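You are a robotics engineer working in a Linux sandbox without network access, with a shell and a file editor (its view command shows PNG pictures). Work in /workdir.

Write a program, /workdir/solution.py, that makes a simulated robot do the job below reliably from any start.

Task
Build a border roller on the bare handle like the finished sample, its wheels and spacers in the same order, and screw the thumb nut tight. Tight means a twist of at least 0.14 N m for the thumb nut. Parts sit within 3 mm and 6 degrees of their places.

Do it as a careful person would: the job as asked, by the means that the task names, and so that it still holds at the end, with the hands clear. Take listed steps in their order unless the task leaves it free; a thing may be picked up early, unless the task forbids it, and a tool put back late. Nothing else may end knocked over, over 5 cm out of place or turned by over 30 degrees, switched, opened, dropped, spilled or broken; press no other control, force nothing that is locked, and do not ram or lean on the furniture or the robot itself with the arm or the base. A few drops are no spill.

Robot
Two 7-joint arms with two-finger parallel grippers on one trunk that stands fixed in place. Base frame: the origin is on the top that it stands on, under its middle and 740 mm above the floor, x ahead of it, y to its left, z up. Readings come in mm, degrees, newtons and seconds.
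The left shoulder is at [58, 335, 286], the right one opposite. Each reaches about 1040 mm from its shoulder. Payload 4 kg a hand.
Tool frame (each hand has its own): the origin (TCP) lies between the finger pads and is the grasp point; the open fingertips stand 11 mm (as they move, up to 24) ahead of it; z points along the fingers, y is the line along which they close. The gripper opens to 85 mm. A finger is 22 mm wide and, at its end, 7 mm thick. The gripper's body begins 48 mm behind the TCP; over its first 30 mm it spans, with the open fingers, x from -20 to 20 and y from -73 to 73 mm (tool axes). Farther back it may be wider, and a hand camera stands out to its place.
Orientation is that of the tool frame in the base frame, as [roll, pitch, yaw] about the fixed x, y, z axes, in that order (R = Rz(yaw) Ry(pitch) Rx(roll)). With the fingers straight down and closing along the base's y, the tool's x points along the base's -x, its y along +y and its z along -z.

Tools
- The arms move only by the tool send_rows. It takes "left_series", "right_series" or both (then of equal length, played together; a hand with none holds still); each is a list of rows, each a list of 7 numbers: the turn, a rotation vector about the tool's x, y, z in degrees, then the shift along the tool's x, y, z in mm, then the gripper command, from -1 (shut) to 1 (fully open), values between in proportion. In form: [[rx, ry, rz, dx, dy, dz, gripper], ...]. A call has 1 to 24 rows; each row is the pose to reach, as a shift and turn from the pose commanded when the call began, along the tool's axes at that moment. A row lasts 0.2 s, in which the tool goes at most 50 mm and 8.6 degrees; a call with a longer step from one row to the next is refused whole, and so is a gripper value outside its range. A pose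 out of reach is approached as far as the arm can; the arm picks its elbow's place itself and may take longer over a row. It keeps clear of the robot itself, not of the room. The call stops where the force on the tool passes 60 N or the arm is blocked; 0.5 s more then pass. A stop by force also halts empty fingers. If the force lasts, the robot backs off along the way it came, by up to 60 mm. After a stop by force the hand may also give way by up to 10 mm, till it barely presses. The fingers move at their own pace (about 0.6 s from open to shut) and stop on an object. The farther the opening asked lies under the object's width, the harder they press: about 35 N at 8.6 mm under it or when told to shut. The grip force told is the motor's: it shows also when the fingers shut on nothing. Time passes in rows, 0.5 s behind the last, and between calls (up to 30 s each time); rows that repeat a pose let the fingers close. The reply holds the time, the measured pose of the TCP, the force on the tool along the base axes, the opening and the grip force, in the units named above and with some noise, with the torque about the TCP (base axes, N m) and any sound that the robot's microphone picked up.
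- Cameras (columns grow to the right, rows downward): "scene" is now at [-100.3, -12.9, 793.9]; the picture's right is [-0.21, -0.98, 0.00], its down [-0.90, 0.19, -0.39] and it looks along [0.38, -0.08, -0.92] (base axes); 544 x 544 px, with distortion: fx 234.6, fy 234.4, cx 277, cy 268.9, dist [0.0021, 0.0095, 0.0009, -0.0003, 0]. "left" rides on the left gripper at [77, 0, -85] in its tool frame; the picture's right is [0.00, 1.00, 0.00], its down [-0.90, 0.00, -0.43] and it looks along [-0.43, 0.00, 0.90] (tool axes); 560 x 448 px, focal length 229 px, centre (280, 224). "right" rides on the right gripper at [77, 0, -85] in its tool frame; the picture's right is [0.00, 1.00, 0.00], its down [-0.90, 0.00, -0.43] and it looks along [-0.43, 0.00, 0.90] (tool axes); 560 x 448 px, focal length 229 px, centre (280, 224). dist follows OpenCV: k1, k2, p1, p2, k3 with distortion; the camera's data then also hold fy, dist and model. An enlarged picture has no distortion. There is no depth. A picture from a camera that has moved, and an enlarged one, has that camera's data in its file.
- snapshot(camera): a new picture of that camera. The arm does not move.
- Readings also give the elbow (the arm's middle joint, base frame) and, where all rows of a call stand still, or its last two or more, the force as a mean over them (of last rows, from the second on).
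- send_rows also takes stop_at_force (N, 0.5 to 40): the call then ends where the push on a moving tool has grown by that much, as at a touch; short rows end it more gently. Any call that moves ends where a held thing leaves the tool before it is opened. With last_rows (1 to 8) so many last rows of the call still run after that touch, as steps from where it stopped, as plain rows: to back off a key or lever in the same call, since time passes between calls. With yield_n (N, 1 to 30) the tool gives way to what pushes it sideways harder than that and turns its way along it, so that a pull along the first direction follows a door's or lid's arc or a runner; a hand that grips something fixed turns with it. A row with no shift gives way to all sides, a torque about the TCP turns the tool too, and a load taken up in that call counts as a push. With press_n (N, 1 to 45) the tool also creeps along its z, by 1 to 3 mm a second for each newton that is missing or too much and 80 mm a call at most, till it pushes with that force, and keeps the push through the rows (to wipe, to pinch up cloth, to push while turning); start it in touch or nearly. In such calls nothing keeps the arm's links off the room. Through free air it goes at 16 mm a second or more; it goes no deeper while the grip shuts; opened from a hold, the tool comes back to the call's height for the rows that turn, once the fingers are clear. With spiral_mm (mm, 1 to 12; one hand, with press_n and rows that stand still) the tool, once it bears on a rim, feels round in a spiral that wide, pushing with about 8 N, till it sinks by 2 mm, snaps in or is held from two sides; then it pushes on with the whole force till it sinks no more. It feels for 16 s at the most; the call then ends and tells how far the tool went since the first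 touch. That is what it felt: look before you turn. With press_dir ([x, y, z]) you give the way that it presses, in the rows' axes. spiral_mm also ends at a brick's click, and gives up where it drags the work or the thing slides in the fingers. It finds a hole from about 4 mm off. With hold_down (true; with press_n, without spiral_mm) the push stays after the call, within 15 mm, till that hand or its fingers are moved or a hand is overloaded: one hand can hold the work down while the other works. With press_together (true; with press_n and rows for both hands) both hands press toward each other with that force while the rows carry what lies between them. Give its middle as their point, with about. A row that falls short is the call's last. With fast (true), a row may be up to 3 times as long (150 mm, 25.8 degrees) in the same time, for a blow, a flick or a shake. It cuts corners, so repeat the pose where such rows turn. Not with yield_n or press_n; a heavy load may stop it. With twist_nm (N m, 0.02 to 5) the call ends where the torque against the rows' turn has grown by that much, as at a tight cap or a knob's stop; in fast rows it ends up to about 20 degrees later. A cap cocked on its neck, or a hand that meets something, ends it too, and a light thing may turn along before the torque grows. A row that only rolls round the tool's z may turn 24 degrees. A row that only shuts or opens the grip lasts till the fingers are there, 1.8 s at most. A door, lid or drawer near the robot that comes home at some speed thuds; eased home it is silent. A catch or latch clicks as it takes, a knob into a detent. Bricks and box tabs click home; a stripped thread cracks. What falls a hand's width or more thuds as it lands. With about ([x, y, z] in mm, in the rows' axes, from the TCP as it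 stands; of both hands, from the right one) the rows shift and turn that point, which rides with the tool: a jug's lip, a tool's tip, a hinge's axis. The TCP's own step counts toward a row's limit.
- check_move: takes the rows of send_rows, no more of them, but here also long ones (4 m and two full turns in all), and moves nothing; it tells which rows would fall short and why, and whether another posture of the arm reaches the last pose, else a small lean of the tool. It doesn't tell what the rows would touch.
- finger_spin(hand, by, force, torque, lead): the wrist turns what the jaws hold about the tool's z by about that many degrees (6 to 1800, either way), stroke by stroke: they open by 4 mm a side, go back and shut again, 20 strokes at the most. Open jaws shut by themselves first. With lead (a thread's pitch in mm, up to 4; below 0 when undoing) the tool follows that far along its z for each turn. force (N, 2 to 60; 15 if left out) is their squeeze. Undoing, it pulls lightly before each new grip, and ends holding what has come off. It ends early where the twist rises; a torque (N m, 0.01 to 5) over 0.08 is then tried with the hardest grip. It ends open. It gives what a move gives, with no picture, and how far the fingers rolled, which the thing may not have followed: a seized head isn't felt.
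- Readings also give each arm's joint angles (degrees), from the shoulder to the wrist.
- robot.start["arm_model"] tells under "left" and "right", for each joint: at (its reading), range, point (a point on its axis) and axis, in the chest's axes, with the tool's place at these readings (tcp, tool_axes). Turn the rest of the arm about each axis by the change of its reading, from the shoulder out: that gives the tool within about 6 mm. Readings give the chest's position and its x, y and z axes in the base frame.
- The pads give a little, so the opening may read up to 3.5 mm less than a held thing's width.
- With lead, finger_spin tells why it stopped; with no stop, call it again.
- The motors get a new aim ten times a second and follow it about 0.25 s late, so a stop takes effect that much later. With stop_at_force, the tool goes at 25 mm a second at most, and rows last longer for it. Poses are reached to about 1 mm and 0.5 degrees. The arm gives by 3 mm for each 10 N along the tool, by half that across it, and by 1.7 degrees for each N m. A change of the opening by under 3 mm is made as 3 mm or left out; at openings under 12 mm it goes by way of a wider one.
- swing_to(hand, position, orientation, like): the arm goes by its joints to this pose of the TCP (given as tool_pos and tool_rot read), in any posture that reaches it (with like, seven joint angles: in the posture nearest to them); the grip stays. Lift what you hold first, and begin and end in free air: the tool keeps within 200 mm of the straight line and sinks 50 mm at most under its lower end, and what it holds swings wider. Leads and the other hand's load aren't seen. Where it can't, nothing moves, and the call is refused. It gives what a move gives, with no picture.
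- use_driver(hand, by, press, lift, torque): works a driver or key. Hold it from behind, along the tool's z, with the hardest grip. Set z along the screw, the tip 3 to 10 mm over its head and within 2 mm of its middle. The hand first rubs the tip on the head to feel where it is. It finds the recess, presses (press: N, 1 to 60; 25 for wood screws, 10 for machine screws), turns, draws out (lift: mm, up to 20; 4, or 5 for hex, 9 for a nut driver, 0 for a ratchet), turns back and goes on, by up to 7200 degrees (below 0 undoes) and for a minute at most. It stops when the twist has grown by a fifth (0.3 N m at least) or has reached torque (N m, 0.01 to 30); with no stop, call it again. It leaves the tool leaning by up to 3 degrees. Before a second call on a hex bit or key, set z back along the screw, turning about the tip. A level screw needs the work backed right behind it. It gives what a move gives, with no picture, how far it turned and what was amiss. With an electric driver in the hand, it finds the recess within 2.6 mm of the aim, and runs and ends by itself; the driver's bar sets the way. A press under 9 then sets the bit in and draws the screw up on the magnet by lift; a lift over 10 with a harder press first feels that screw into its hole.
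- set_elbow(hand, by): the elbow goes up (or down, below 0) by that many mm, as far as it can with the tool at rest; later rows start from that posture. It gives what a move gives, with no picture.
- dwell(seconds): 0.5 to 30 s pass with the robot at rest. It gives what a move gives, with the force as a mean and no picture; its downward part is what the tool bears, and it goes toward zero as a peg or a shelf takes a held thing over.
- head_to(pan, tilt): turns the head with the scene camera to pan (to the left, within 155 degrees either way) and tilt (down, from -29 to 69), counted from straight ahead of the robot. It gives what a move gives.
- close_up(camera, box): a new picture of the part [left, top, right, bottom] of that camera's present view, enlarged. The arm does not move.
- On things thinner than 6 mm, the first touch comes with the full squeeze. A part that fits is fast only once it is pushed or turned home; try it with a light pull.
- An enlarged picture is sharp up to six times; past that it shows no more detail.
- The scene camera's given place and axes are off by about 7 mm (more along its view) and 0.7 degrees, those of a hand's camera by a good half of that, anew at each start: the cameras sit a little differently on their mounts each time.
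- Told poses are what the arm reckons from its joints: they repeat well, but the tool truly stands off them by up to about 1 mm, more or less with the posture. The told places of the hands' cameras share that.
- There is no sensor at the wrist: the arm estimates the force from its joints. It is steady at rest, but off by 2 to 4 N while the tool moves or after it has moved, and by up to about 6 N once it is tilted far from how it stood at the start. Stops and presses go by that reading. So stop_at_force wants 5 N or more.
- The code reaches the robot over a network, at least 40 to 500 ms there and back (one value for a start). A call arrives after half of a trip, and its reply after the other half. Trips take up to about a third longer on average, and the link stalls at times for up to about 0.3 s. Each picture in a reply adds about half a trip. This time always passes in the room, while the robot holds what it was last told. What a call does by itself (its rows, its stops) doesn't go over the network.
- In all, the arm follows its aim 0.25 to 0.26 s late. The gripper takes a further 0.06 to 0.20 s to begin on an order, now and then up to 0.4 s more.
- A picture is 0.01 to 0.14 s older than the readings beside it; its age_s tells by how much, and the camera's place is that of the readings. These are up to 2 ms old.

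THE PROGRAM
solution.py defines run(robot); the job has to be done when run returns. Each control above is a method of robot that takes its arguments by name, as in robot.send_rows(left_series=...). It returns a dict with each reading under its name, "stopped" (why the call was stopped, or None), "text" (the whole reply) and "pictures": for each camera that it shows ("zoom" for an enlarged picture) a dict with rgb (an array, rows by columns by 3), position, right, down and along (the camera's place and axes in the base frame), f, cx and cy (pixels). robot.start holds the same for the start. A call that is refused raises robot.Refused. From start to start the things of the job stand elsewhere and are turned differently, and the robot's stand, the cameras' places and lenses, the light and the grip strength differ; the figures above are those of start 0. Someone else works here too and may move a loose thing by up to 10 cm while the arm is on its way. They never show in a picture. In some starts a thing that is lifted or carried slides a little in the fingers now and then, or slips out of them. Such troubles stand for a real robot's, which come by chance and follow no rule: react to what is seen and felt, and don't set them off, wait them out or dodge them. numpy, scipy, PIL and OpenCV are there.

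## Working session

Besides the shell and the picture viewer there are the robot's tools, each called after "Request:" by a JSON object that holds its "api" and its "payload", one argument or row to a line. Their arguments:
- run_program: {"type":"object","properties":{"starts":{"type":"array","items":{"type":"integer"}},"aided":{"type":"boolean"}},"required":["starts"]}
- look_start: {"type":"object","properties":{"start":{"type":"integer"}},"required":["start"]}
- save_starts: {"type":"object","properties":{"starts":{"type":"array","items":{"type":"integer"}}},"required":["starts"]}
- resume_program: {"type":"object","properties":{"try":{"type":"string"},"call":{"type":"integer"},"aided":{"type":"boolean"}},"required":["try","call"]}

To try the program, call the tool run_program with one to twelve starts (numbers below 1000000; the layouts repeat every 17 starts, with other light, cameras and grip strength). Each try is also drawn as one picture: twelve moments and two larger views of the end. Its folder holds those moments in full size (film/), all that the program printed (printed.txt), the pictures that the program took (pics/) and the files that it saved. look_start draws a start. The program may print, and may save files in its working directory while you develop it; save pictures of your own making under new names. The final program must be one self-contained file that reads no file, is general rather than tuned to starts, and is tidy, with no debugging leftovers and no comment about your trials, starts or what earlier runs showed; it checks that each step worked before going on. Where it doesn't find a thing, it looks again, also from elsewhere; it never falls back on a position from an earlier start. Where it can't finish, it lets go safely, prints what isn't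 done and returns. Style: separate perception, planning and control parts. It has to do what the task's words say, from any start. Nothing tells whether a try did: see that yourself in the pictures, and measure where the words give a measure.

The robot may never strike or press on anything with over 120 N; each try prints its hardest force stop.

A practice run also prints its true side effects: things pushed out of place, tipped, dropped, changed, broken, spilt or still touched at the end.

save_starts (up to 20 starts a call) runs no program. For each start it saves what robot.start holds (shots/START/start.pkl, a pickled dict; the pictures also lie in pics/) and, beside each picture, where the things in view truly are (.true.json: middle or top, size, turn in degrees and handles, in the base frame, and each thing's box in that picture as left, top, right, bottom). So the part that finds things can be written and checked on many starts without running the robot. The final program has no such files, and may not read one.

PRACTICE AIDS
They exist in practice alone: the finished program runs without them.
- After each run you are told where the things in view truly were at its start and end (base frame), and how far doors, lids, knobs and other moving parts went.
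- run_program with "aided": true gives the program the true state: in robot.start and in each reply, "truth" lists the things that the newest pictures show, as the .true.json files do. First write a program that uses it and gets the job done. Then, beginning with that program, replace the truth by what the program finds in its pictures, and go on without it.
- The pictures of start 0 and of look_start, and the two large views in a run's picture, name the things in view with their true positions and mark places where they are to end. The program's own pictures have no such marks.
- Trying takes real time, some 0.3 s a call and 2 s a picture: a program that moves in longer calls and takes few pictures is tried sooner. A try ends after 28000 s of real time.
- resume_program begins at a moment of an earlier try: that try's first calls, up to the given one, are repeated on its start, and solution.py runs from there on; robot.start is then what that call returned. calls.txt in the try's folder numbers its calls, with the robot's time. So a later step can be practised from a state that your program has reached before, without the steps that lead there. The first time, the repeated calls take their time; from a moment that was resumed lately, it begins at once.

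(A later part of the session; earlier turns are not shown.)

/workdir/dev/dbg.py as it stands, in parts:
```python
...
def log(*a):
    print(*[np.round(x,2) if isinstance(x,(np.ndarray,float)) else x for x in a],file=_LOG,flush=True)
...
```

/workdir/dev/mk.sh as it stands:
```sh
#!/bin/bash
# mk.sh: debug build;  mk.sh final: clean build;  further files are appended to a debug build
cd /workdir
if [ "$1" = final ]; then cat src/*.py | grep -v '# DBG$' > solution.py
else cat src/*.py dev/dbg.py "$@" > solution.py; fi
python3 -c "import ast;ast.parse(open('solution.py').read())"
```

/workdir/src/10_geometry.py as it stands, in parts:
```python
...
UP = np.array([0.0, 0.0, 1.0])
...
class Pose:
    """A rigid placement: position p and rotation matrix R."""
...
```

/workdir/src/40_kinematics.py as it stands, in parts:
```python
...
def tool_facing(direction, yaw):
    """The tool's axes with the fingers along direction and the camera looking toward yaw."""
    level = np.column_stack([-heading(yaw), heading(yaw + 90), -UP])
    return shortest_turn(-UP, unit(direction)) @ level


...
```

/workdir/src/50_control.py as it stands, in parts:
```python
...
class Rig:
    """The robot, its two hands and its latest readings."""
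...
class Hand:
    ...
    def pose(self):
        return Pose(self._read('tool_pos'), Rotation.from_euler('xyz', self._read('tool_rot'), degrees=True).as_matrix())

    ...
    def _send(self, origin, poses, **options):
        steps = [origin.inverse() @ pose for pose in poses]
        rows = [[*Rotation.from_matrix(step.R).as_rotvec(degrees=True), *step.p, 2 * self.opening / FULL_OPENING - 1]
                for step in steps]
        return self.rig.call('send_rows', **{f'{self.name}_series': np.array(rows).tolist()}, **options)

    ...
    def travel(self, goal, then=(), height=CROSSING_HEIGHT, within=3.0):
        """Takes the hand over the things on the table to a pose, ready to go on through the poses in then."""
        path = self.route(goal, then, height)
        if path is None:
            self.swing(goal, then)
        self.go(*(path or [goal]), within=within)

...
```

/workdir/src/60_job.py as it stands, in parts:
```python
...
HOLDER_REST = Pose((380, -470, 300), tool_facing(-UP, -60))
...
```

```bash
cd /workdir; cat > dev/lg.sh <<'E'
#!/bin/bash
# lg.sh run [from-pattern]: compact log
sed -n "/${2:-^mount}/,\$p" /workdir/runs/$1/log.txt | grep -v close_up | sed -e 's/send_rows //; s/ left / L /; s/ right / R /; s/, /,/g' | cut -c1-${3:-230}
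E
chmod +x dev/lg.sh; dev/lg.sh 008_start4
```

```text
mount 6 [2.04 2.21 1.46] [ 0.29  0.19 -0.3 ] [443.16 222.48 105.  ] 0.22
# 26 60.0 L  [401.9,119.4,161.0] [-179.7,31.2,-111.7] F [0.6,-1.4,1.9] T [0.13,0.23,0.09] w 85.1 0.1 q [28,39,-38,100,46,79,27] 
stack [(0.67,'wswsw'),(0.61,'wwssw'),(0.61,'swwsw')]
board [372.46  66.33  -0.02] 44.95
stock 
   sample 0.74 [443.2 222.5  56.5] t0 y45 None 
   handle 0.74 [415.  100.3  54. ] t0 y-145 None 
   spacer 0.75 [599.3 149.9  12.5] t0 y-2 [72. 72. 72.] 
   wheel 0.69 [536.3  86.7  15. ] t0 y37 [192.5 121.  144. ] 
   thumb nut 0.85 [446.5  52.3  12.2] t16 y16 [189.  149.5  51. ] 
   wheel 0.72 [394.1 -57.   15. ] t0 y33 [214. 179.  70.] 
   spacer 0.74 [148.5   6.2   9.6] t18 y43 [40.5 40.  39. ] 
   core 0.79 [199.3  33.3  40.3] t0 y79 [191. 187. 174.] 
   end collar 0.86 [ 101.2 -124.8   12.5] t0 y-0 [146. 144. 141.] 
   wheel 0.78 [ 212.6 -148.2   15. ] t0 y54 [ 76. 138.  97.]
option 0.3 [199.29  33.32  71.19] lean 0 yaw 79 open 34
# 28 74.4 L  [199.0,33.2,127.9] [179.8,-0.1,-100.5] F [-0.7,0.4,2.3] T [-0.07,-0.03,0.04] w 85.1 0.0 q [27,27,-50,122,30,44,4] 
again core (0.83,array([198.94, 33.42,  9.39]),0.1,80.0)
option 0.0 [198.92  33.5   72.58] lean 0 yaw 80 open 34
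# 30 77.8 L  [199.2,33.8,111.8] [-179.9,-0.1,-100.0] F [0.4,-0.2,3.0] T [0.0,0.06,0.0] w 33.7 0.1 q [29,29,-47,124,33,41,1] 
again core (0.83,array([198.8 , 33.55,  9.25]),0.1,80.0)
# 32 79.9 L  [198.6,33.2,95.2] [-179.9,-0.1,-100.0] F [-0.6,-2.5,2.5] T [0.33,-0.03,-0.05] w 33.7 0.2 q [32,31,-45,125,36,38,-2] 
# 33 81.0 L  [198.5,33.4,94.2] [-179.8,-0.1,-100.0] F [-1.8,-2.7,1.3] T [0.37,-0.21,-0.1] w 33.7 0.0 q [32,31,-44,125,36,38,-2] 
# 34 83.0 L {'stop_at_force': 7.0} [199.4,33.9,72.2] [179.7,-0.2,-100.1] F [-0.6,-0.7,2.0] T [0.09,0.1,0.05] w 33.7 0.0 q [34,33,-41,126,39,34,-4] 
# 35 84.9 L  [199.6,34.0,72.4] [179.7,-0.2,-100.1] F [-0.1,-0.8,1.8] T [0.1,0.18,0.04] w 16.1 25.6 q [34,33,-41,126,39,34,-4] 
expected in hand [ 0.36  0.38 63.16]
held 0.76 [ 0.31 -1.53 63.3 ] [  0.05   0.68 -57.3 ]
# 37 87.2 L  [199.3,34.2,112.5] [179.7,-0.2,-100.1] F [-1.6,-1.8,1.1] T [0.21,-0.22,0.03] w 16.1 25.7 q [29,29,-48,123,32,41,2] 
option 0.0 [414.29 100.8   80.21] lean 1 yaw 80 open 32
# 38 90.5 L  [423.0,147.7,173.5] [179.6,0.1,-100.1] F [-1.1,-2.0,1.4] T [0.35,-0.08,0.07] w 16.1 26.4 q [-8,32,-51,104,29,59,46] 
spindle 0.62 [414.82 100.63  92.96] 0.13 1.4
held 0.69 [ 0.91 -1.24 63.35] [ -0.05   0.59 -57.3 ]
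# 41 93.7 L  [414.4,100.9,167.8] [179.0,0.0,-100.6] F [0.1,-1.5,1.7] T [0.26,0.06,0.18] w 16.1 25.1 q [-1,34,-51,101,30,60,40] 
# 42 94.8 L  [413.9,102.4,166.9] [179.5,0.1,-100.1] F [-2.0,-1.0,2.7] T [0.27,-0.14,0.09] w 16.1 26.0 q [-1,34,-50,102,30,59,39] 
# 43 95.9 L  [415.2,101.3,167.9] [179.5,0.1,-100.0] F [-0.5,-1.3,1.2] T [0.29,0.0,0.01] w 16.1 25.5 q [-1,34,-50,102,30,59,39] 
# 44 97.1 L  [413.3,101.2,166.9] [179.5,0.1,-100.1] F [1.6,-2.7,0.7] T [0.5,0.32,0.04] w 16.1 25.7 q [-1,34,-50,102,30,59,39] 
```

```bash
cd /workdir; cat > dev/x_small.py <<'E'
def run(robot):
    rig=Rig(robot); h=rig.left; rig.right.travel(HOLDER_REST)
    Rig.call=_call
    g=Pose([414,100,200],tool_facing(-UP,80)); h.travel(g)
    cmd=np.zeros(3); p0=h.pose.p
    def mv(name,deltas,**k):
        nonlocal cmd
        h._send(Pose((0,0,0),g.R),[Pose(d,g.R) for d in deltas],**k); cmd=cmd+deltas[-1]
        log(name,'cmd',cmd,'meas',h.pose.p-p0,'err',h.pose.p-p0-cmd,'rot',Rotation.from_matrix(h.pose.R@g.R.T).as_rotvec(degrees=True),'F',h.force)
    log('arrive',h.pose.p-g.p)
    z=np.zeros(3)
    mv('hold1',[z]); mv('hold10',[z]*10); mv('hold24',[z]*24)
    for i in range(5): mv('x.4',[np.array([.4,0,0])])
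    for i in range(5): mv('x-.4',[np.array([-.4,0,0])])
    for i in range(3): mv('y.4 long',[np.array([0,.4,0])]*8)
    for i in range(3):
        mv('up',[np.array([0,0,10.])]); mv('down',[np.array([0,0,-10.])])
    for i in range(2):
        mv('up',[np.array([0,0,10.])]); mv('down slow',[np.array([0,0,-k]) for k in range(1,11)])
    for i in range(2):
        mv('up',[np.array([0,0,10.])]); mv('down guarded',[np.array([0,0,-k]) for k in range(2,11,2)],stop_at_force=7)
    mv('hold10',[z]*10)
    for d in (0,1,0,1):
        mv('dither',[a*np.array([np.cos(k*1.6),np.sin(k*1.6),d*np.sin(k*1.1)]) for k,a in enumerate(np.linspace(2,0,12))])
    for i in range(6): mv('down 3',[np.array([0,0,-1.5]),np.array([0,0,-3])],stop_at_force=7)
E
dev/mk.sh dev/x_small.py
```

```text
(no output)
```

Request:
{"api": "run_program", "payload": {
  "starts": [4],
  "aided": true
}}

```text
start 4: the program ran to its end; ended at 82 s after 43 calls; force stops 0; side effects: none; picture: runs/009_start4/film.png
truly, at the start (base frame, mm): roller handle middle [361.0, 64.0, 54.0], turned -145.0 degrees; roller core middle [198.0, 34.0, 40.0], turned 110.0 degrees; pink pattern wheel middle [535.0, 88.0, 15.0], turned -173.0 degrees; black spacer middle [147.0, 7.0, 9.0], turned 132.0 degrees; green pattern wheel middle [211.0, -148.0, 15.0], turned 24.0 degrees; black spacer middle [597.0, 151.0, 13.0], turned 148.0 degrees; yellow pattern wheel middle [392.0, -56.0, 15.0], turned -57.0 degrees; end collar middle [100.0, -124.0, 13.0], turned 138.0 degrees; thumb nut middle [442.0, 53.0, 15.0], turned -135.0 degrees; sample roller middle [486.0, 267.0, 56.0], turned 45.0 degrees; roller parts board middle [371.0, 67.0, 4.0], turned 45.0 degrees; green t-shirt middle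 [416.0, 422.0, 23.0], its own corners (two of the hem, then the upper outer ends) [[493.0, 373.0, 2.0], [485.0, 464.0, 15.0], [439.0, 523.0, 11.0], [369.0, 325.0, 1.0]], the middle of its top edge [364.0, 521.0, 14.0], 24% lying open; lantern post middle [613.0, 542.0, 65.0], turned 45.0 degrees; lantern post middle [574.0, 581.0, 65.0], turned 45.0 degrees; lantern post middle [653.0, 582.0, 65.0], turned 45.0 degrees
truly, at the end (base frame, mm): roller handle middle [361.0, 64.0, 54.0], turned -145.0 degrees; roller core middle [198.0, 34.0, 40.0], turned 110.0 degrees; pink pattern wheel middle [535.0, 88.0, 15.0], turned -173.0 degrees; black spacer middle [147.0, 7.0, 9.0], turned 132.0 degrees; green pattern wheel middle [211.0, -148.0, 15.0], turned 24.0 degrees; black spacer middle [597.0, 151.0, 13.0], turned 148.0 degrees; yellow pattern wheel middle [392.0, -56.0, 15.0], turned -57.0 degrees; end collar middle [100.0, -124.0, 13.0], turned 138.0 degrees; thumb nut middle [442.0, 53.0, 15.0], turned -135.0 degrees; roller parts board middle [371.0, 67.0, 4.0], turned 45.0 degrees; sample roller middle [486.0, 267.0, 56.0], turned 45.0 degrees; green t-shirt middle [416.0, 422.0, 23.0], its own corners (two of the hem, then the upper outer ends) [[493.0, 373.0, 2.0], [485.0, 464.0, 15.0], [439.0, 523.0, 11.0], [369.0, 325.0, 1.0]], the middle of its top edge [364.0, 521.0, 14.0], 24% lying open
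```

```bash
cd /workdir; cat runs/009_start4/log.txt | cut -c1-170
```

```text
# 1 3.2 send_rows right  [379.6, -470.0, 299.6] [-180.0, -0.1, 120.1] F [0.8, -0.2, -3.6] T [0.17, 0.34, 0.2] w 85.1 0.0 q [-28, 7, -5, 100, 0, 73, 143] 
arrive [-0.7  0.4 -0.2]
hold1 cmd [0. 0. 0.] meas [ 0.2 -0.3  0.2] err [ 0.2 -0.3  0.2] rot [-0.02 -0.1  -0.1 ] F [-2.3 -1.   0.6]
hold10 cmd [0. 0. 0.] meas [ 0.2 -0.3  0.2] err [ 0.2 -0.3  0.2] rot [-0.02 -0.1  -0.1 ] F [-2.3 -1.1  0.4]
hold24 cmd [0. 0. 0.] meas [ 0.2 -0.3  0.2] err [ 0.2 -0.3  0.2] rot [-0.02 -0.1  -0.1 ] F [-2.4 -0.8  0.4]
x.4 cmd [0.4 0.  0. ] meas [1.3 0.  0.1] err [0.9 0.  0.1] rot [-0.02 -0.1  -0.1 ] F [-1.9 -1.9  0.4]
x.4 cmd [0.8 0.  0. ] meas [ 1.2 -0.1  0.1] err [ 0.4 -0.1  0.1] rot [-0.02 -0.1  -0.1 ] F [-1.8 -2.1  0.2]
x.4 cmd [1.2 0.  0. ] meas [ 1.2 -0.1  0.1] err [-0.  -0.1  0.1] rot [-0.02 -0.1  -0.1 ] F [-2.  -2.1  0.1]
x.4 cmd [1.6 0.  0. ] meas [ 2.4 -0.1 -0.1] err [ 0.8 -0.1 -0.1] rot [-0.02 -0.1  -0.1 ] F [-2.5 -1.8  0.7]
x.4 cmd [2. 0. 0.] meas [ 2.3 -0.1  0. ] err [ 0.3 -0.1  0. ] rot [-0.02 -0.1  -0.1 ] F [-2.6 -1.8  0.7]
x-.4 cmd [1.6 0.  0. ] meas [ 2.3 -0.1  0. ] err [ 0.7 -0.1  0. ] rot [-0.02 -0.1  -0.1 ] F [-2.6 -1.8  0.9]
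x-.4 cmd [1.2 0.  0. ] meas [ 2.3 -0.1  0. ] err [ 1.1 -0.1  0. ] rot [-0.02 -0.1  -0.1 ] F [-2.3 -1.7  0.6]
x-.4 cmd [0.8 0.  0. ] meas [ 1.4 -0.3  0.2] err [ 0.6 -0.3  0.2] rot [-0.02 -0.1  -0.1 ] F [-0.9 -0.5  2.2]
x-.4 cmd [0.4 0.  0. ] meas [ 1.4 -0.3  0.1] err [ 1.  -0.3  0.1] rot [-0.02 -0.1  -0.1 ] F [-1.1 -0.6  2.2]
x-.4 cmd [0. 0. 0.] meas [ 0.2 -0.3  0. ] err [ 0.2 -0.3  0. ] rot [-0.02 -0.1  -0.1 ] F [-1.3 -1.9  1.4]
y.4 long cmd [0.  0.4 0. ] meas [ 0.3 -0.3  0. ] err [ 0.3 -0.7  0. ] rot [-0.02 -0.1  -0.1 ] F [-1.2 -1.9  1.1]
y.4 long cmd [0.  0.8 0. ] meas [ 0.2  0.7 -0.2] err [ 0.2 -0.1 -0.2] rot [-0.02 -0.1  -0.1 ] F [-2.1 -2.6  1.7]
y.4 long cmd [0.  1.2 0. ] meas [ 0.2  0.7 -0.2] err [ 0.2 -0.5 -0.2] rot [-0.02 -0.1  -0.1 ] F [-2.  -2.8  1.7]
up cmd [ 0.   1.2 10. ] meas [ 0.5  1.  10.4] err [ 0.5 -0.2  0.4] rot [-0.02 -0.1  -0.1 ] F [-2.6 -2.2  1.4]
down cmd [0.  1.2 0. ] meas [0.8 0.7 0.4] err [ 0.8 -0.5  0.4] rot [-0.02 -0.1  -0.1 ] F [ 1.1 -2.7  3. ]
up cmd [ 0.   1.2 10. ] meas [ 0.6  1.5 10.1] err [0.6 0.3 0.1] rot [-0.03 -0.2   0.  ] F [ 1.1 -1.5  2. ]
down cmd [0.  1.2 0. ] meas [ 0.3  0.8 -0.1] err [ 0.3 -0.4 -0.1] rot [-0.02 -0.1  -0.1 ] F [-2.5 -1.6  1.9]
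up cmd [ 0.   1.2 10. ] meas [ 0.1  1.5 10.7] err [0.1 0.3 0.7] rot [-0.03 -0.2   0.  ] F [ 0.4 -1.2 -0.4]
down cmd [0.  1.2 0. ] meas [0.5 0.8 0.3] err [ 0.5 -0.4  0.3] rot [-0.02 -0.1  -0.1 ] F [-0.5 -0.3  2.5]
up cmd [ 0.   1.2 10. ] meas [0.2 1.4 9.9] err [ 0.2  0.2 -0.1] rot [-0.03 -0.2   0.  ] F [ 0.1 -1.5  3. ]
down slow cmd [0.  1.2 0. ] meas [ 0.9  1.1 -0.1] err [ 0.9 -0.1 -0.1] rot [-0.02 -0.1  -0.1 ] F [ 1.1 -2.4  1.9]
up cmd [ 0.   1.2 10. ] meas [ 0.6  1.3 10.5] err [0.6 0.1 0.5] rot [-0.03 -0.2   0.  ] F [-0.5  0.   0.1]
down slow cmd [0.  1.2 0. ] meas [0.8 1.1 0.4] err [ 0.8 -0.1  0.4] rot [-0.02 -0.1  -0.1 ] F [ 0.2 -0.1  2.4]
up cmd [ 0.   1.2 10. ] meas [ 0.6  1.6 10. ] err [0.6 0.4 0. ] rot [-0.02 -0.1  -0.  ] F [0.3 0.6 0. ]
down guarded cmd [0.  1.2 0. ] meas [0.1 0.9 0.2] err [ 0.1 -0.3  0.2] rot [-0.02 -0.1  -0.1 ] F [-1.  -0.7  3.7]
up cmd [ 0.   1.2 10. ] meas [ 0.6  1.3 10.3] err [0.6 0.1 0.3] rot [-0.02 -0.1  -0.  ] F [-0.8 -1.5 -1.6]
down guarded cmd [0.  1.2 0. ] meas [ 0.3  0.8 -0.2] err [ 0.3 -0.4 -0.2] rot [-0.02 -0.1  -0.1 ] F [-0.3 -0.6  4.5]
hold10 cmd [0.  1.2 0. ] meas [0.3 0.8 0. ] err [ 0.3 -0.4  0. ] rot [-0.02 -0.1  -0.1 ] F [-0.6 -0.7  4.4]
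dither cmd [0.  1.2 0. ] meas [ 0.8  1.6 -0.1] err [ 0.8  0.4 -0.1] rot [-0.02 -0.1  -0.1 ] F [-1.3 -0.2  0.7]
dither cmd [0.  1.2 0. ] meas [ 0.3  1.2 -0.6] err [ 0.3 -0.  -0.6] rot [-0.02 -0.1  -0.1 ] F [-0.9 -1.6  1.1]
dither cmd [0.  1.2 0. ] meas [ 0.5  1.6 -0.2] err [ 0.5  0.4 -0.2] rot [-0.02 -0.1  -0.1 ] F [-1.3 -0.8  1.1]
dither cmd [0.  1.2 0. ] meas [ 0.6  1.5 -0.2] err [ 0.6  0.3 -0.2] rot [-0.02 -0.1  -0.1 ] F [ 0.1 -2.6  1.9]
down 3 cmd [ 0.   1.2 -3. ] meas [ 0.9  1.5 -2.6] err [0.9 0.3 0.4] rot [-0.02 -0.1  -0.1 ] F [-0.9 -1.9  2.5]
down 3 cmd [ 0.   1.2 -6. ] meas [ 0.7  1.2 -5.9] err [ 0.7 -0.   0.1] rot [-0.02 -0.1  -0.1 ] F [ 0.4 -2.5  2. ]
down 3 cmd [ 0.   1.2 -9. ] meas [ 0.6  1.5 -9. ] err [0.6 0.3 0. ] rot [-0.02 -0.1  -0.1 ] F [ 0.2 -0.3  2.1]
down 3 cmd [  0.    1.2 -12. ] meas [  0.6   1.7 -12.1] err [ 0.6  0.5 -0.1] rot [-0.02 -0.1  -0.1 ] F [ 0.7 -2.3  3.6]
down 3 cmd [  0.    1.2 -15. ] meas [  0.5   1.8 -15. ] err [0.5 0.6 0. ] rot [-0.02 -0.1  -0.1 ] F [-0.7 -2.2  3.2]
down 3 cmd [  0.    1.2 -18. ] meas [  0.8   1.6 -18.1] err [ 0.8  0.4 -0.1] rot [-0.02 -0.1  -0.1 ] F [ 0.7 -1.9  0.9]
```

```bash
cd /workdir && ls . src dev runs 2>/dev/null | head -120 && wc -l src/*.py && cat dev/mk.sh
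```

```text
.:
dev
pics
runs
shots
solution.py
src
start0

dev:
base.py
d11.py
dbg.py
geo.py
kin.py
lefts0.png
lefts1.png
lefts2.png
lg.sh
lib.py
lst.py
m.png
m2.png
mk.sh
mont.py
mount2.pkl
scenes0.png
scenes1.png
scenes2.png
show.py
t1.py
t10.py
t11.py
t12.py
t13.py
t14.py
t15.py
t2.py
t3.py
t4.py
t5.py
t6.py
t7.py
t8.py
t9.py
x_small.py
x_survey.py

runs:
002_start0
003_start0
004_start2
005_start1
006_start0
006_start10
006_start13
006_start14
006_start16
006_start3
006_start4
006_start5
006_start6
006_start7
006_start8
006_start9
007_start13
007_start3
007_start6
007_start8
008_start4
009_start4

src:
00_head.py
10_geometry.py
20_shapes.py
22_parts.py
30_view.py
32_things.py
33_sample.py
35_calib.py
40_kinematics.py
45_plans.py
50_control.py
60_job.py
    9 src/00_head.py
  102 src/10_geometry.py
   93 src/20_shapes.py
   95 src/22_parts.py
  189 src/30_view.py
  211 src/32_things.py
   29 src/33_sample.py
   24 src/35_calib.py
  166 src/40_kinematics.py
  162 src/45_plans.py
  156 src/50_control.py
  309 src/60_job.py
 1545 total
#!/bin/bash
# mk.sh: debug build;  mk.sh final: clean build;  further files are appended to a debug build
cd /workdir
if [ "$1" = final ]; then cat src/*.py | grep -v '# DBG$' > solution.py
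else cat src/*.py dev/dbg.py "$@" > solution.py; fi
python3 -c "import ast;ast.parse(open('solution.py').read())"
```

```bash
cd /workdir && cat src/00_head.py src/10_geometry.py src/20_shapes.py src/22_parts.py
```

```text
import itertools
from dataclasses import dataclass

import cv2
import numpy as np
from numpy.lib.stride_tricks import sliding_window_view
from scipy.optimize import least_squares
from scipy.spatial.transform import Rotation

# ----------------------------------------------------------------------------
# Geometry
# ----------------------------------------------------------------------------

UP = np.array([0.0, 0.0, 1.0])


def unit(v):
    v = np.asarray(v, float)
    return v / np.linalg.norm(v, axis=-1, keepdims=True)


def turn(axis, degrees):
    return Rotation.from_rotvec(unit(axis) * degrees, degrees=True).as_matrix()


def heading(degrees):
    a = np.radians(degrees)
    return np.array([np.cos(a), np.sin(a), 0.0])


def bearing(v):
    return float(np.degrees(np.arctan2(v[1], v[0])))


def wrap(degrees, period=360.0):
    return (degrees + period / 2) % period - period / 2


def angle_between(a, b):
    return float(np.degrees(np.arctan2(np.linalg.norm(np.cross(a, b)), np.dot(a, b))))


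def shortest_turn(a, b):
    """The least rotation that takes direction a to direction b."""
    axis = np.cross(a, b)
    if np.linalg.norm(axis) < 1e-9:
        return np.eye(3) if np.dot(a, b) > 0 else turn(np.cross(a, [0.6, 0.8, 0.0]), 180)
    return turn(axis, angle_between(a, b))


class Pose:
    """A rigid placement: position p and rotation matrix R."""

    def __init__(self, p=(0, 0, 0), R=None):
        self.p = np.array(p, float)
        self.R = np.eye(3) if R is None else np.array(R, float)

    def __matmul__(self, other):
        return Pose(self.p + self.R @ other.p, self.R @ other.R)

    def inverse(self):
        return Pose(-self.R.T @ self.p, self.R.T)

    def to_world(self, points):
        return np.asarray(points, float) @ self.R.T + self.p

    def to_local(self, points):
        return (np.asarray(points, float) - self.p) @ self.R

    def shifted(self, by):
        return Pose(self.p + by, self.R)

    def along(self, distance):
        return self.shifted(self.axis * distance)

    def spun(self, degrees):
        return Pose(self.p, self.R @ turn(UP, degrees))

    def turned(self, R, about):
        return Pose(about + R @ (self.p - about), R @ self.R)

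    @property
    def axis(self):
        return self.R[:, 2]

    @property
    def tilt(self):
        return angle_between(self.axis, UP)

    @property
    def yaw(self):
        return bearing(self.R[:, 0])

    def angle_to(self, other):
        return float(np.degrees(Rotation.from_matrix(self.R.T @ other.R).magnitude()))

    def upright(self):
        return Pose(self.p, shortest_turn(self.axis, UP) @ self.R)


def straight_path(waypoints, step=45.0, turn_step=8.0):
    """Poses along straight lines through the waypoints, at most a step apart; the first is left out."""
    path = []
    for start, goal in zip(waypoints, waypoints[1:]):
        rotation = Rotation.from_matrix(goal.R @ start.R.T).as_rotvec()
        count = int(np.ceil(max(np.linalg.norm(goal.p - start.p) / step, start.angle_to(goal) / turn_step, 1)))
        path += [Pose(start.p + t * (goal.p - start.p), Rotation.from_rotvec(t * rotation).as_matrix() @ start.R)
                 for t in np.arange(1, count + 1) / count]
    return path


# ----------------------------------------------------------------------------
# The parts
# ----------------------------------------------------------------------------

def polygon_norm(xy, sides):
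    """Distance from the axis, measured so that a regular polygon is a circle."""
    r = np.hypot(xy[..., 0], xy[..., 1])
    if not sides:
        return r
    step = 2 * np.pi / sides
    off = np.arctan2(xy[..., 1], xy[..., 0]) % step - step / 2
    return r * np.cos(off) / np.cos(step / 2)


class Shape:
    """The edges of a part in its own frame: z along the axis from the underside.

    rims:   (z, radius, sides, weight), a circle where sides is 0
    walls:  (z0, z1, radius, sides, weight), seen by their outline or corners
    lines:  (start, end, weight)
    solids: (z0, z1, radius, sides, bore, bore sides), which hide edges
    boxes:  (low corner, high corner), which hide edges too
    """

    def __init__(self, rims=(), walls=(), lines=(), solids=(), boxes=(), spacing=1.2):
        self.rims, self.walls, self.solids, self.boxes, self.spacing = rims, walls, solids, boxes, spacing
        self.round_walls = [w for w in walls if not w[3]]
        parts = [self._line(*line) for line in lines]
        for z, radius, sides, weight in rims:
            if sides:
                ring = self._corners(radius, sides)
                parts += [self._line(a + z * UP, b + z * UP, weight)
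                          for a, b in zip(ring, np.roll(ring, -1, 0))]
            else:
                ring = self._corners(radius, max(12, int(2 * np.pi * radius / spacing)))
                parts.append((ring + z * UP, np.cross(UP, ring) / radius, np.full(len(ring), weight)))
        for z0, z1, radius, sides, weight in walls:
            parts += [self._line(c + z0 * UP, c + z1 * UP, weight) for c in self._corners(radius, sides)]
        self.fixed = [tuple(np.concatenate(x) for x in zip(*parts))]

    @staticmethod
    def stacked(layers, above=-1.0):
        """One shape of several (shape, height) on one axis, with only the edges above a height."""
        rims = [(z + rim[0], *rim[1:]) for shape, z in layers for rim in shape.rims if z + rim[0] > above]
        walls = [(max(z + wall[0], above), z + wall[1], *wall[2:]) for shape, z in layers for wall in shape.walls
                 if z + wall[1] > above]
        solids = [(z + solid[0], z + solid[1], *solid[2:]) for shape, z in layers for solid in shape.solids]
        return Shape(rims=rims, walls=walls, solids=solids)

    @staticmethod
    def _corners(radius, count):
        a = np.arange(count) * 2 * np.pi / max(count, 1)
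        return radius * np.stack([np.cos(a), np.sin(a), 0 * a], 1)

    def _line(self, a, b, weight):
        a, b = np.array(a, float), np.array(b, float)
        count = max(2, int(np.linalg.norm(b - a) / self.spacing))
        t = (np.arange(count)[:, None] + 1.0) / (count + 1)
        return a + t * (b - a), np.tile(unit(b - a), (count, 1)), np.full(count, weight)

    def edges(self, eye, stride=1):
        """Points, tangents and weights of the edges that an eye at this place sees."""
        parts = list(self.fixed)
        reach = np.hypot(eye[0], eye[1])
        for z0, z1, radius, _, weight in self.round_walls:
            if reach > 1.3 * radius:
                for side in (-1, 1):
                    c = radius * heading(bearing(eye) + side * np.degrees(np.arccos(radius / reach)))
                    parts.append(self._line(c + z0 * UP, c + z1 * UP, weight))
        points, tangents, weights = (np.concatenate(x)[::stride] for x in zip(*parts))
        seen = ~self.hides(points, eye)
        return points[seen], tangents[seen], weights[seen]

    def hides(self, points, eye, skin=0.12):
        """Which points lie behind this shape."""
        rays = unit(eye - points)
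        rays[np.abs(rays) < 1e-6] = 1e-6
        hidden = np.zeros(len(points), bool)
        for z0, z1, radius, sides, bore, bore_sides in self.solids:
            t = np.sort((np.array([z0 + skin, z1 - skin]) - points[:, 2:]) / rays[:, 2:], 1)
            nearest = -(points[:, :2] * rays[:, :2]).sum(1) / (rays[:, :2] ** 2).sum(1)
            low, high = np.maximum(t[:, :1], 0), t[:, 1:]
            across = (radius + bore) / 2 / np.hypot(rays[:, :1], rays[:, 1:2])
            steps = np.hstack([low, high, nearest[:, None] + across * [-1, 0, 1], low + [0.5, 1.5, 4, 8, 14]])
            xy = points[:, None, :2] + np.clip(steps, low, high)[..., None] * rays[:, None, :2]
            inside = (polygon_norm(xy, sides) < radius - skin) & (polygon_norm(xy, bore_sides) > bore + skin)
            hidden |= inside.any(1) & (high > low)[:, 0]
        for low, high in self.boxes:
            t = np.sort(np.stack([(np.add(low, skin) - points) / rays, (np.subtract(high, skin) - points) / rays]), 0)
            hidden |= np.maximum(t[0].max(1), 0) < t[1].min(1)
        return hidden


def outline_of(corners, weight):
    return [(a, b, weight) for a, b in zip(corners, np.roll(corners, -1, 0))]


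def rectangle(low, high, z, weight):
    return outline_of([(low[0], low[1], z), (high[0], low[1], z), (high[0], high[1], z), (low[0], high[1], z)], weight)


def keyed_ring(radius, height, underside):
    """A chamfered ring with a chamfered six-sided bore."""
    return Shape(
        rims=[(height, radius - 0.6, 0, 0.5), (height - 0.6, radius, 0, 1.0), (0.6, radius, 0, underside),
              (height, 10.8, 6, 1.5), (height - 1.2, 9.55, 6, 1.5), (1.2, 9.55, 6, 0.7)],
        solids=[(0.6, height - 0.6, radius, 0, 10.6, 6), (1.2, height - 1.2, 12, 0, 9.55, 6),
                (0, height, radius - 0.6, 0, 10.8, 6)])


@dataclass(frozen=True, eq=False)
class Kind:
    """A sort of thing. Its frame has z along its axis, from its underside."""
    name: str
    shape: Shape
    drums: tuple               # its bulk, as cylinders (z0, z1, radius)
    rim: tuple                 # the circle by which it is spotted: (z, radius)
    face: tuple = None         # a circle that shows its colour: (z, radius)
    period: float = 1          # the turn after which it looks the same
    width: float = 0           # between the fingers
    flats: bool = False        # the fingers have to meet its flats
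    has_grip: bool = False     # a wooden grip runs along its x
    least_fit: float = 0.52    # the share of its edges that a picture has to show

    @property
    def height(self):
        return max(z1 for _, z1, _ in self.drums)


BOARD_TOP = 8.0
BOARD_HALF = np.array([330.0, 105.0])
GRIP_BOX = (np.array([50.0, -13.0, 0.0]), np.array([150.0, 13.0, 20.0]))
TANG_BOX = (np.array([12.0, -11.0, 0.0]), np.array([50.0, 11.0, 5.0]))
AXLE_TIP = 92.0
CORE_SEAT = 8.6
CORE_LENGTH = 64.6
FLANGE = 4.0

BOARD = Shape(lines=rectangle(-BOARD_HALF, BOARD_HALF, BOARD_TOP, 1.0) + rectangle(-BOARD_HALF, BOARD_HALF, 0, 0.5),
              boxes=[((*-BOARD_HALF, 0), (*BOARD_HALF, BOARD_TOP))], spacing=4.0)
FINGER = Shape(lines=[((0, 0, 0), (0, 0, -38), 1.0)], boxes=[((-12, -4, -60), (12, 4, 0))])
AXLE = Shape(rims=[(3.8, 21.9, 0, 1.0), (8.3, 8.9, 0, 0.5), (81.8, 4, 0, 1.0), (AXLE_TIP - 1, 3, 0, 1.5), (AXLE_TIP, 2, 0, 2.0)],
             walls=[(9, 81.8, 4, 0, 0.4), (83, AXLE_TIP - 1, 3, 0, 1.5)],
             solids=[(0, 8.3, 8.9, 0, -1, 0), (8, 81.8, 4, 0, -1, 0), (81, AXLE_TIP - 1, 3, 0, -1, 0)])

WHEEL = Kind('wheel', keyed_ring(26.0, 14.0, 0.15), ((0, 14, 27.2),), rim=(14, 26), face=(14, 21), period=60, width=53)
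SPACER = Kind('spacer', keyed_ring(16.95, 9.0, 0.6), ((0, 9, 17),), rim=(9, 17), face=(9, 13.8), period=60, width=34)
COLLAR = Kind('end collar',
              Shape(rims=[(9, 17.95, 0, 1.0), (9, 4.35, 0, 2.0), (0, 17.95, 0, 0.6)], solids=[(0, 9, 17.95, 0, 4.35, 0)]),
              ((0, 9, 18),), rim=(9, 18), face=(9, 11), width=36, least_fit=0.62)
NUT = Kind('thumb nut',
           Shape(rims=[(14, 15, 12, 1.0), (14, 3.25, 0, 2.0), (4, 15, 12, 0.6)], solids=[(4, 14, 15, 12, 3.25, 0)]),
           ((0, 14, 15),), rim=(14, 15), face=(14, 9), period=30, width=29, flats=True, least_fit=0.6)
CORE = Kind('core',
            Shape(rims=[(CORE_LENGTH, 9.25, 6, 1.5), (CORE_LENGTH, 4.35, 0, 1.5), (FLANGE, 18, 0, 1.0), (0, 18, 0, 0.6),
                        (0, 4.35, 0, 1.0), (FLANGE, 9.25, 6, 0.3)],
                  walls=[(FLANGE, CORE_LENGTH, 9.25, 6, 0.3)],
                  solids=[(0, FLANGE, 18, 0, 4.35, 0), (3, CORE_LENGTH, 9.25, 6, 4.35, 0)]),
            ((0, FLANGE, 18), (0, CORE_LENGTH, 9.3)), rim=(FLANGE, 18), face=(CORE_LENGTH, 6.3), period=60, width=16,
            flats=True, least_fit=0.6)
SAMPLE = Kind('sample',
              Shape(rims=[(97, 15, 12, 1.5), (97, 3.25, 0, 2.0), (87, 15, 12, 0.5), (82.4, 17.95, 0, 0.7),
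                          (73.4, 17.95, 0, 0.7), (72.4, 26, 0, 0.4)],
                    solids=[(87, 97, 15, 12, 3.25, 0), (73.4, 82.4, 17.95, 0, -1, 0)]),
              ((0, 73, 27.2), (0, 97, 18)), rim=(97, 15), face=(97, 9), period=30, has_grip=True)
PARTS = (CORE, WHEEL, SPACER, COLLAR, NUT)


def seats(kinds):
    """The height above the handle's underside at which each of these parts sits, when stacked in turn."""
    heights, z = [], CORE_SEAT
    for kind in kinds:
        if kind is COLLAR:
            z = max(z, CORE_SEAT + CORE_LENGTH)
        heights.append(z)
        z += FLANGE if kind is CORE else kind.height + 0.1
    return heights


def roller(kinds, above=-1.0):
    """The handle with these parts on it, as a kind of thing; its shape has the edges above a height."""
    layers = list(zip(kinds, seats(kinds)))
    drums = [(0, CORE_SEAT, 22), (0, AXLE_TIP, 4)] + [(z + z0, z + z1, r) for kind, z in layers for z0, z1, r in kind.drums]
    rim = max([(3.8, 22)] + [(z + kind.rim[0], kind.rim[1]) for kind, z in layers if kind is WHEEL])
    shape = Shape.stacked([(AXLE, 0)] + [(kind.shape, z) for kind, z in layers], above)
    return Kind('handle', shape, tuple(drums), rim, period=60 if kinds else 1, width=26, has_grip=True, least_fit=0.38)
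```

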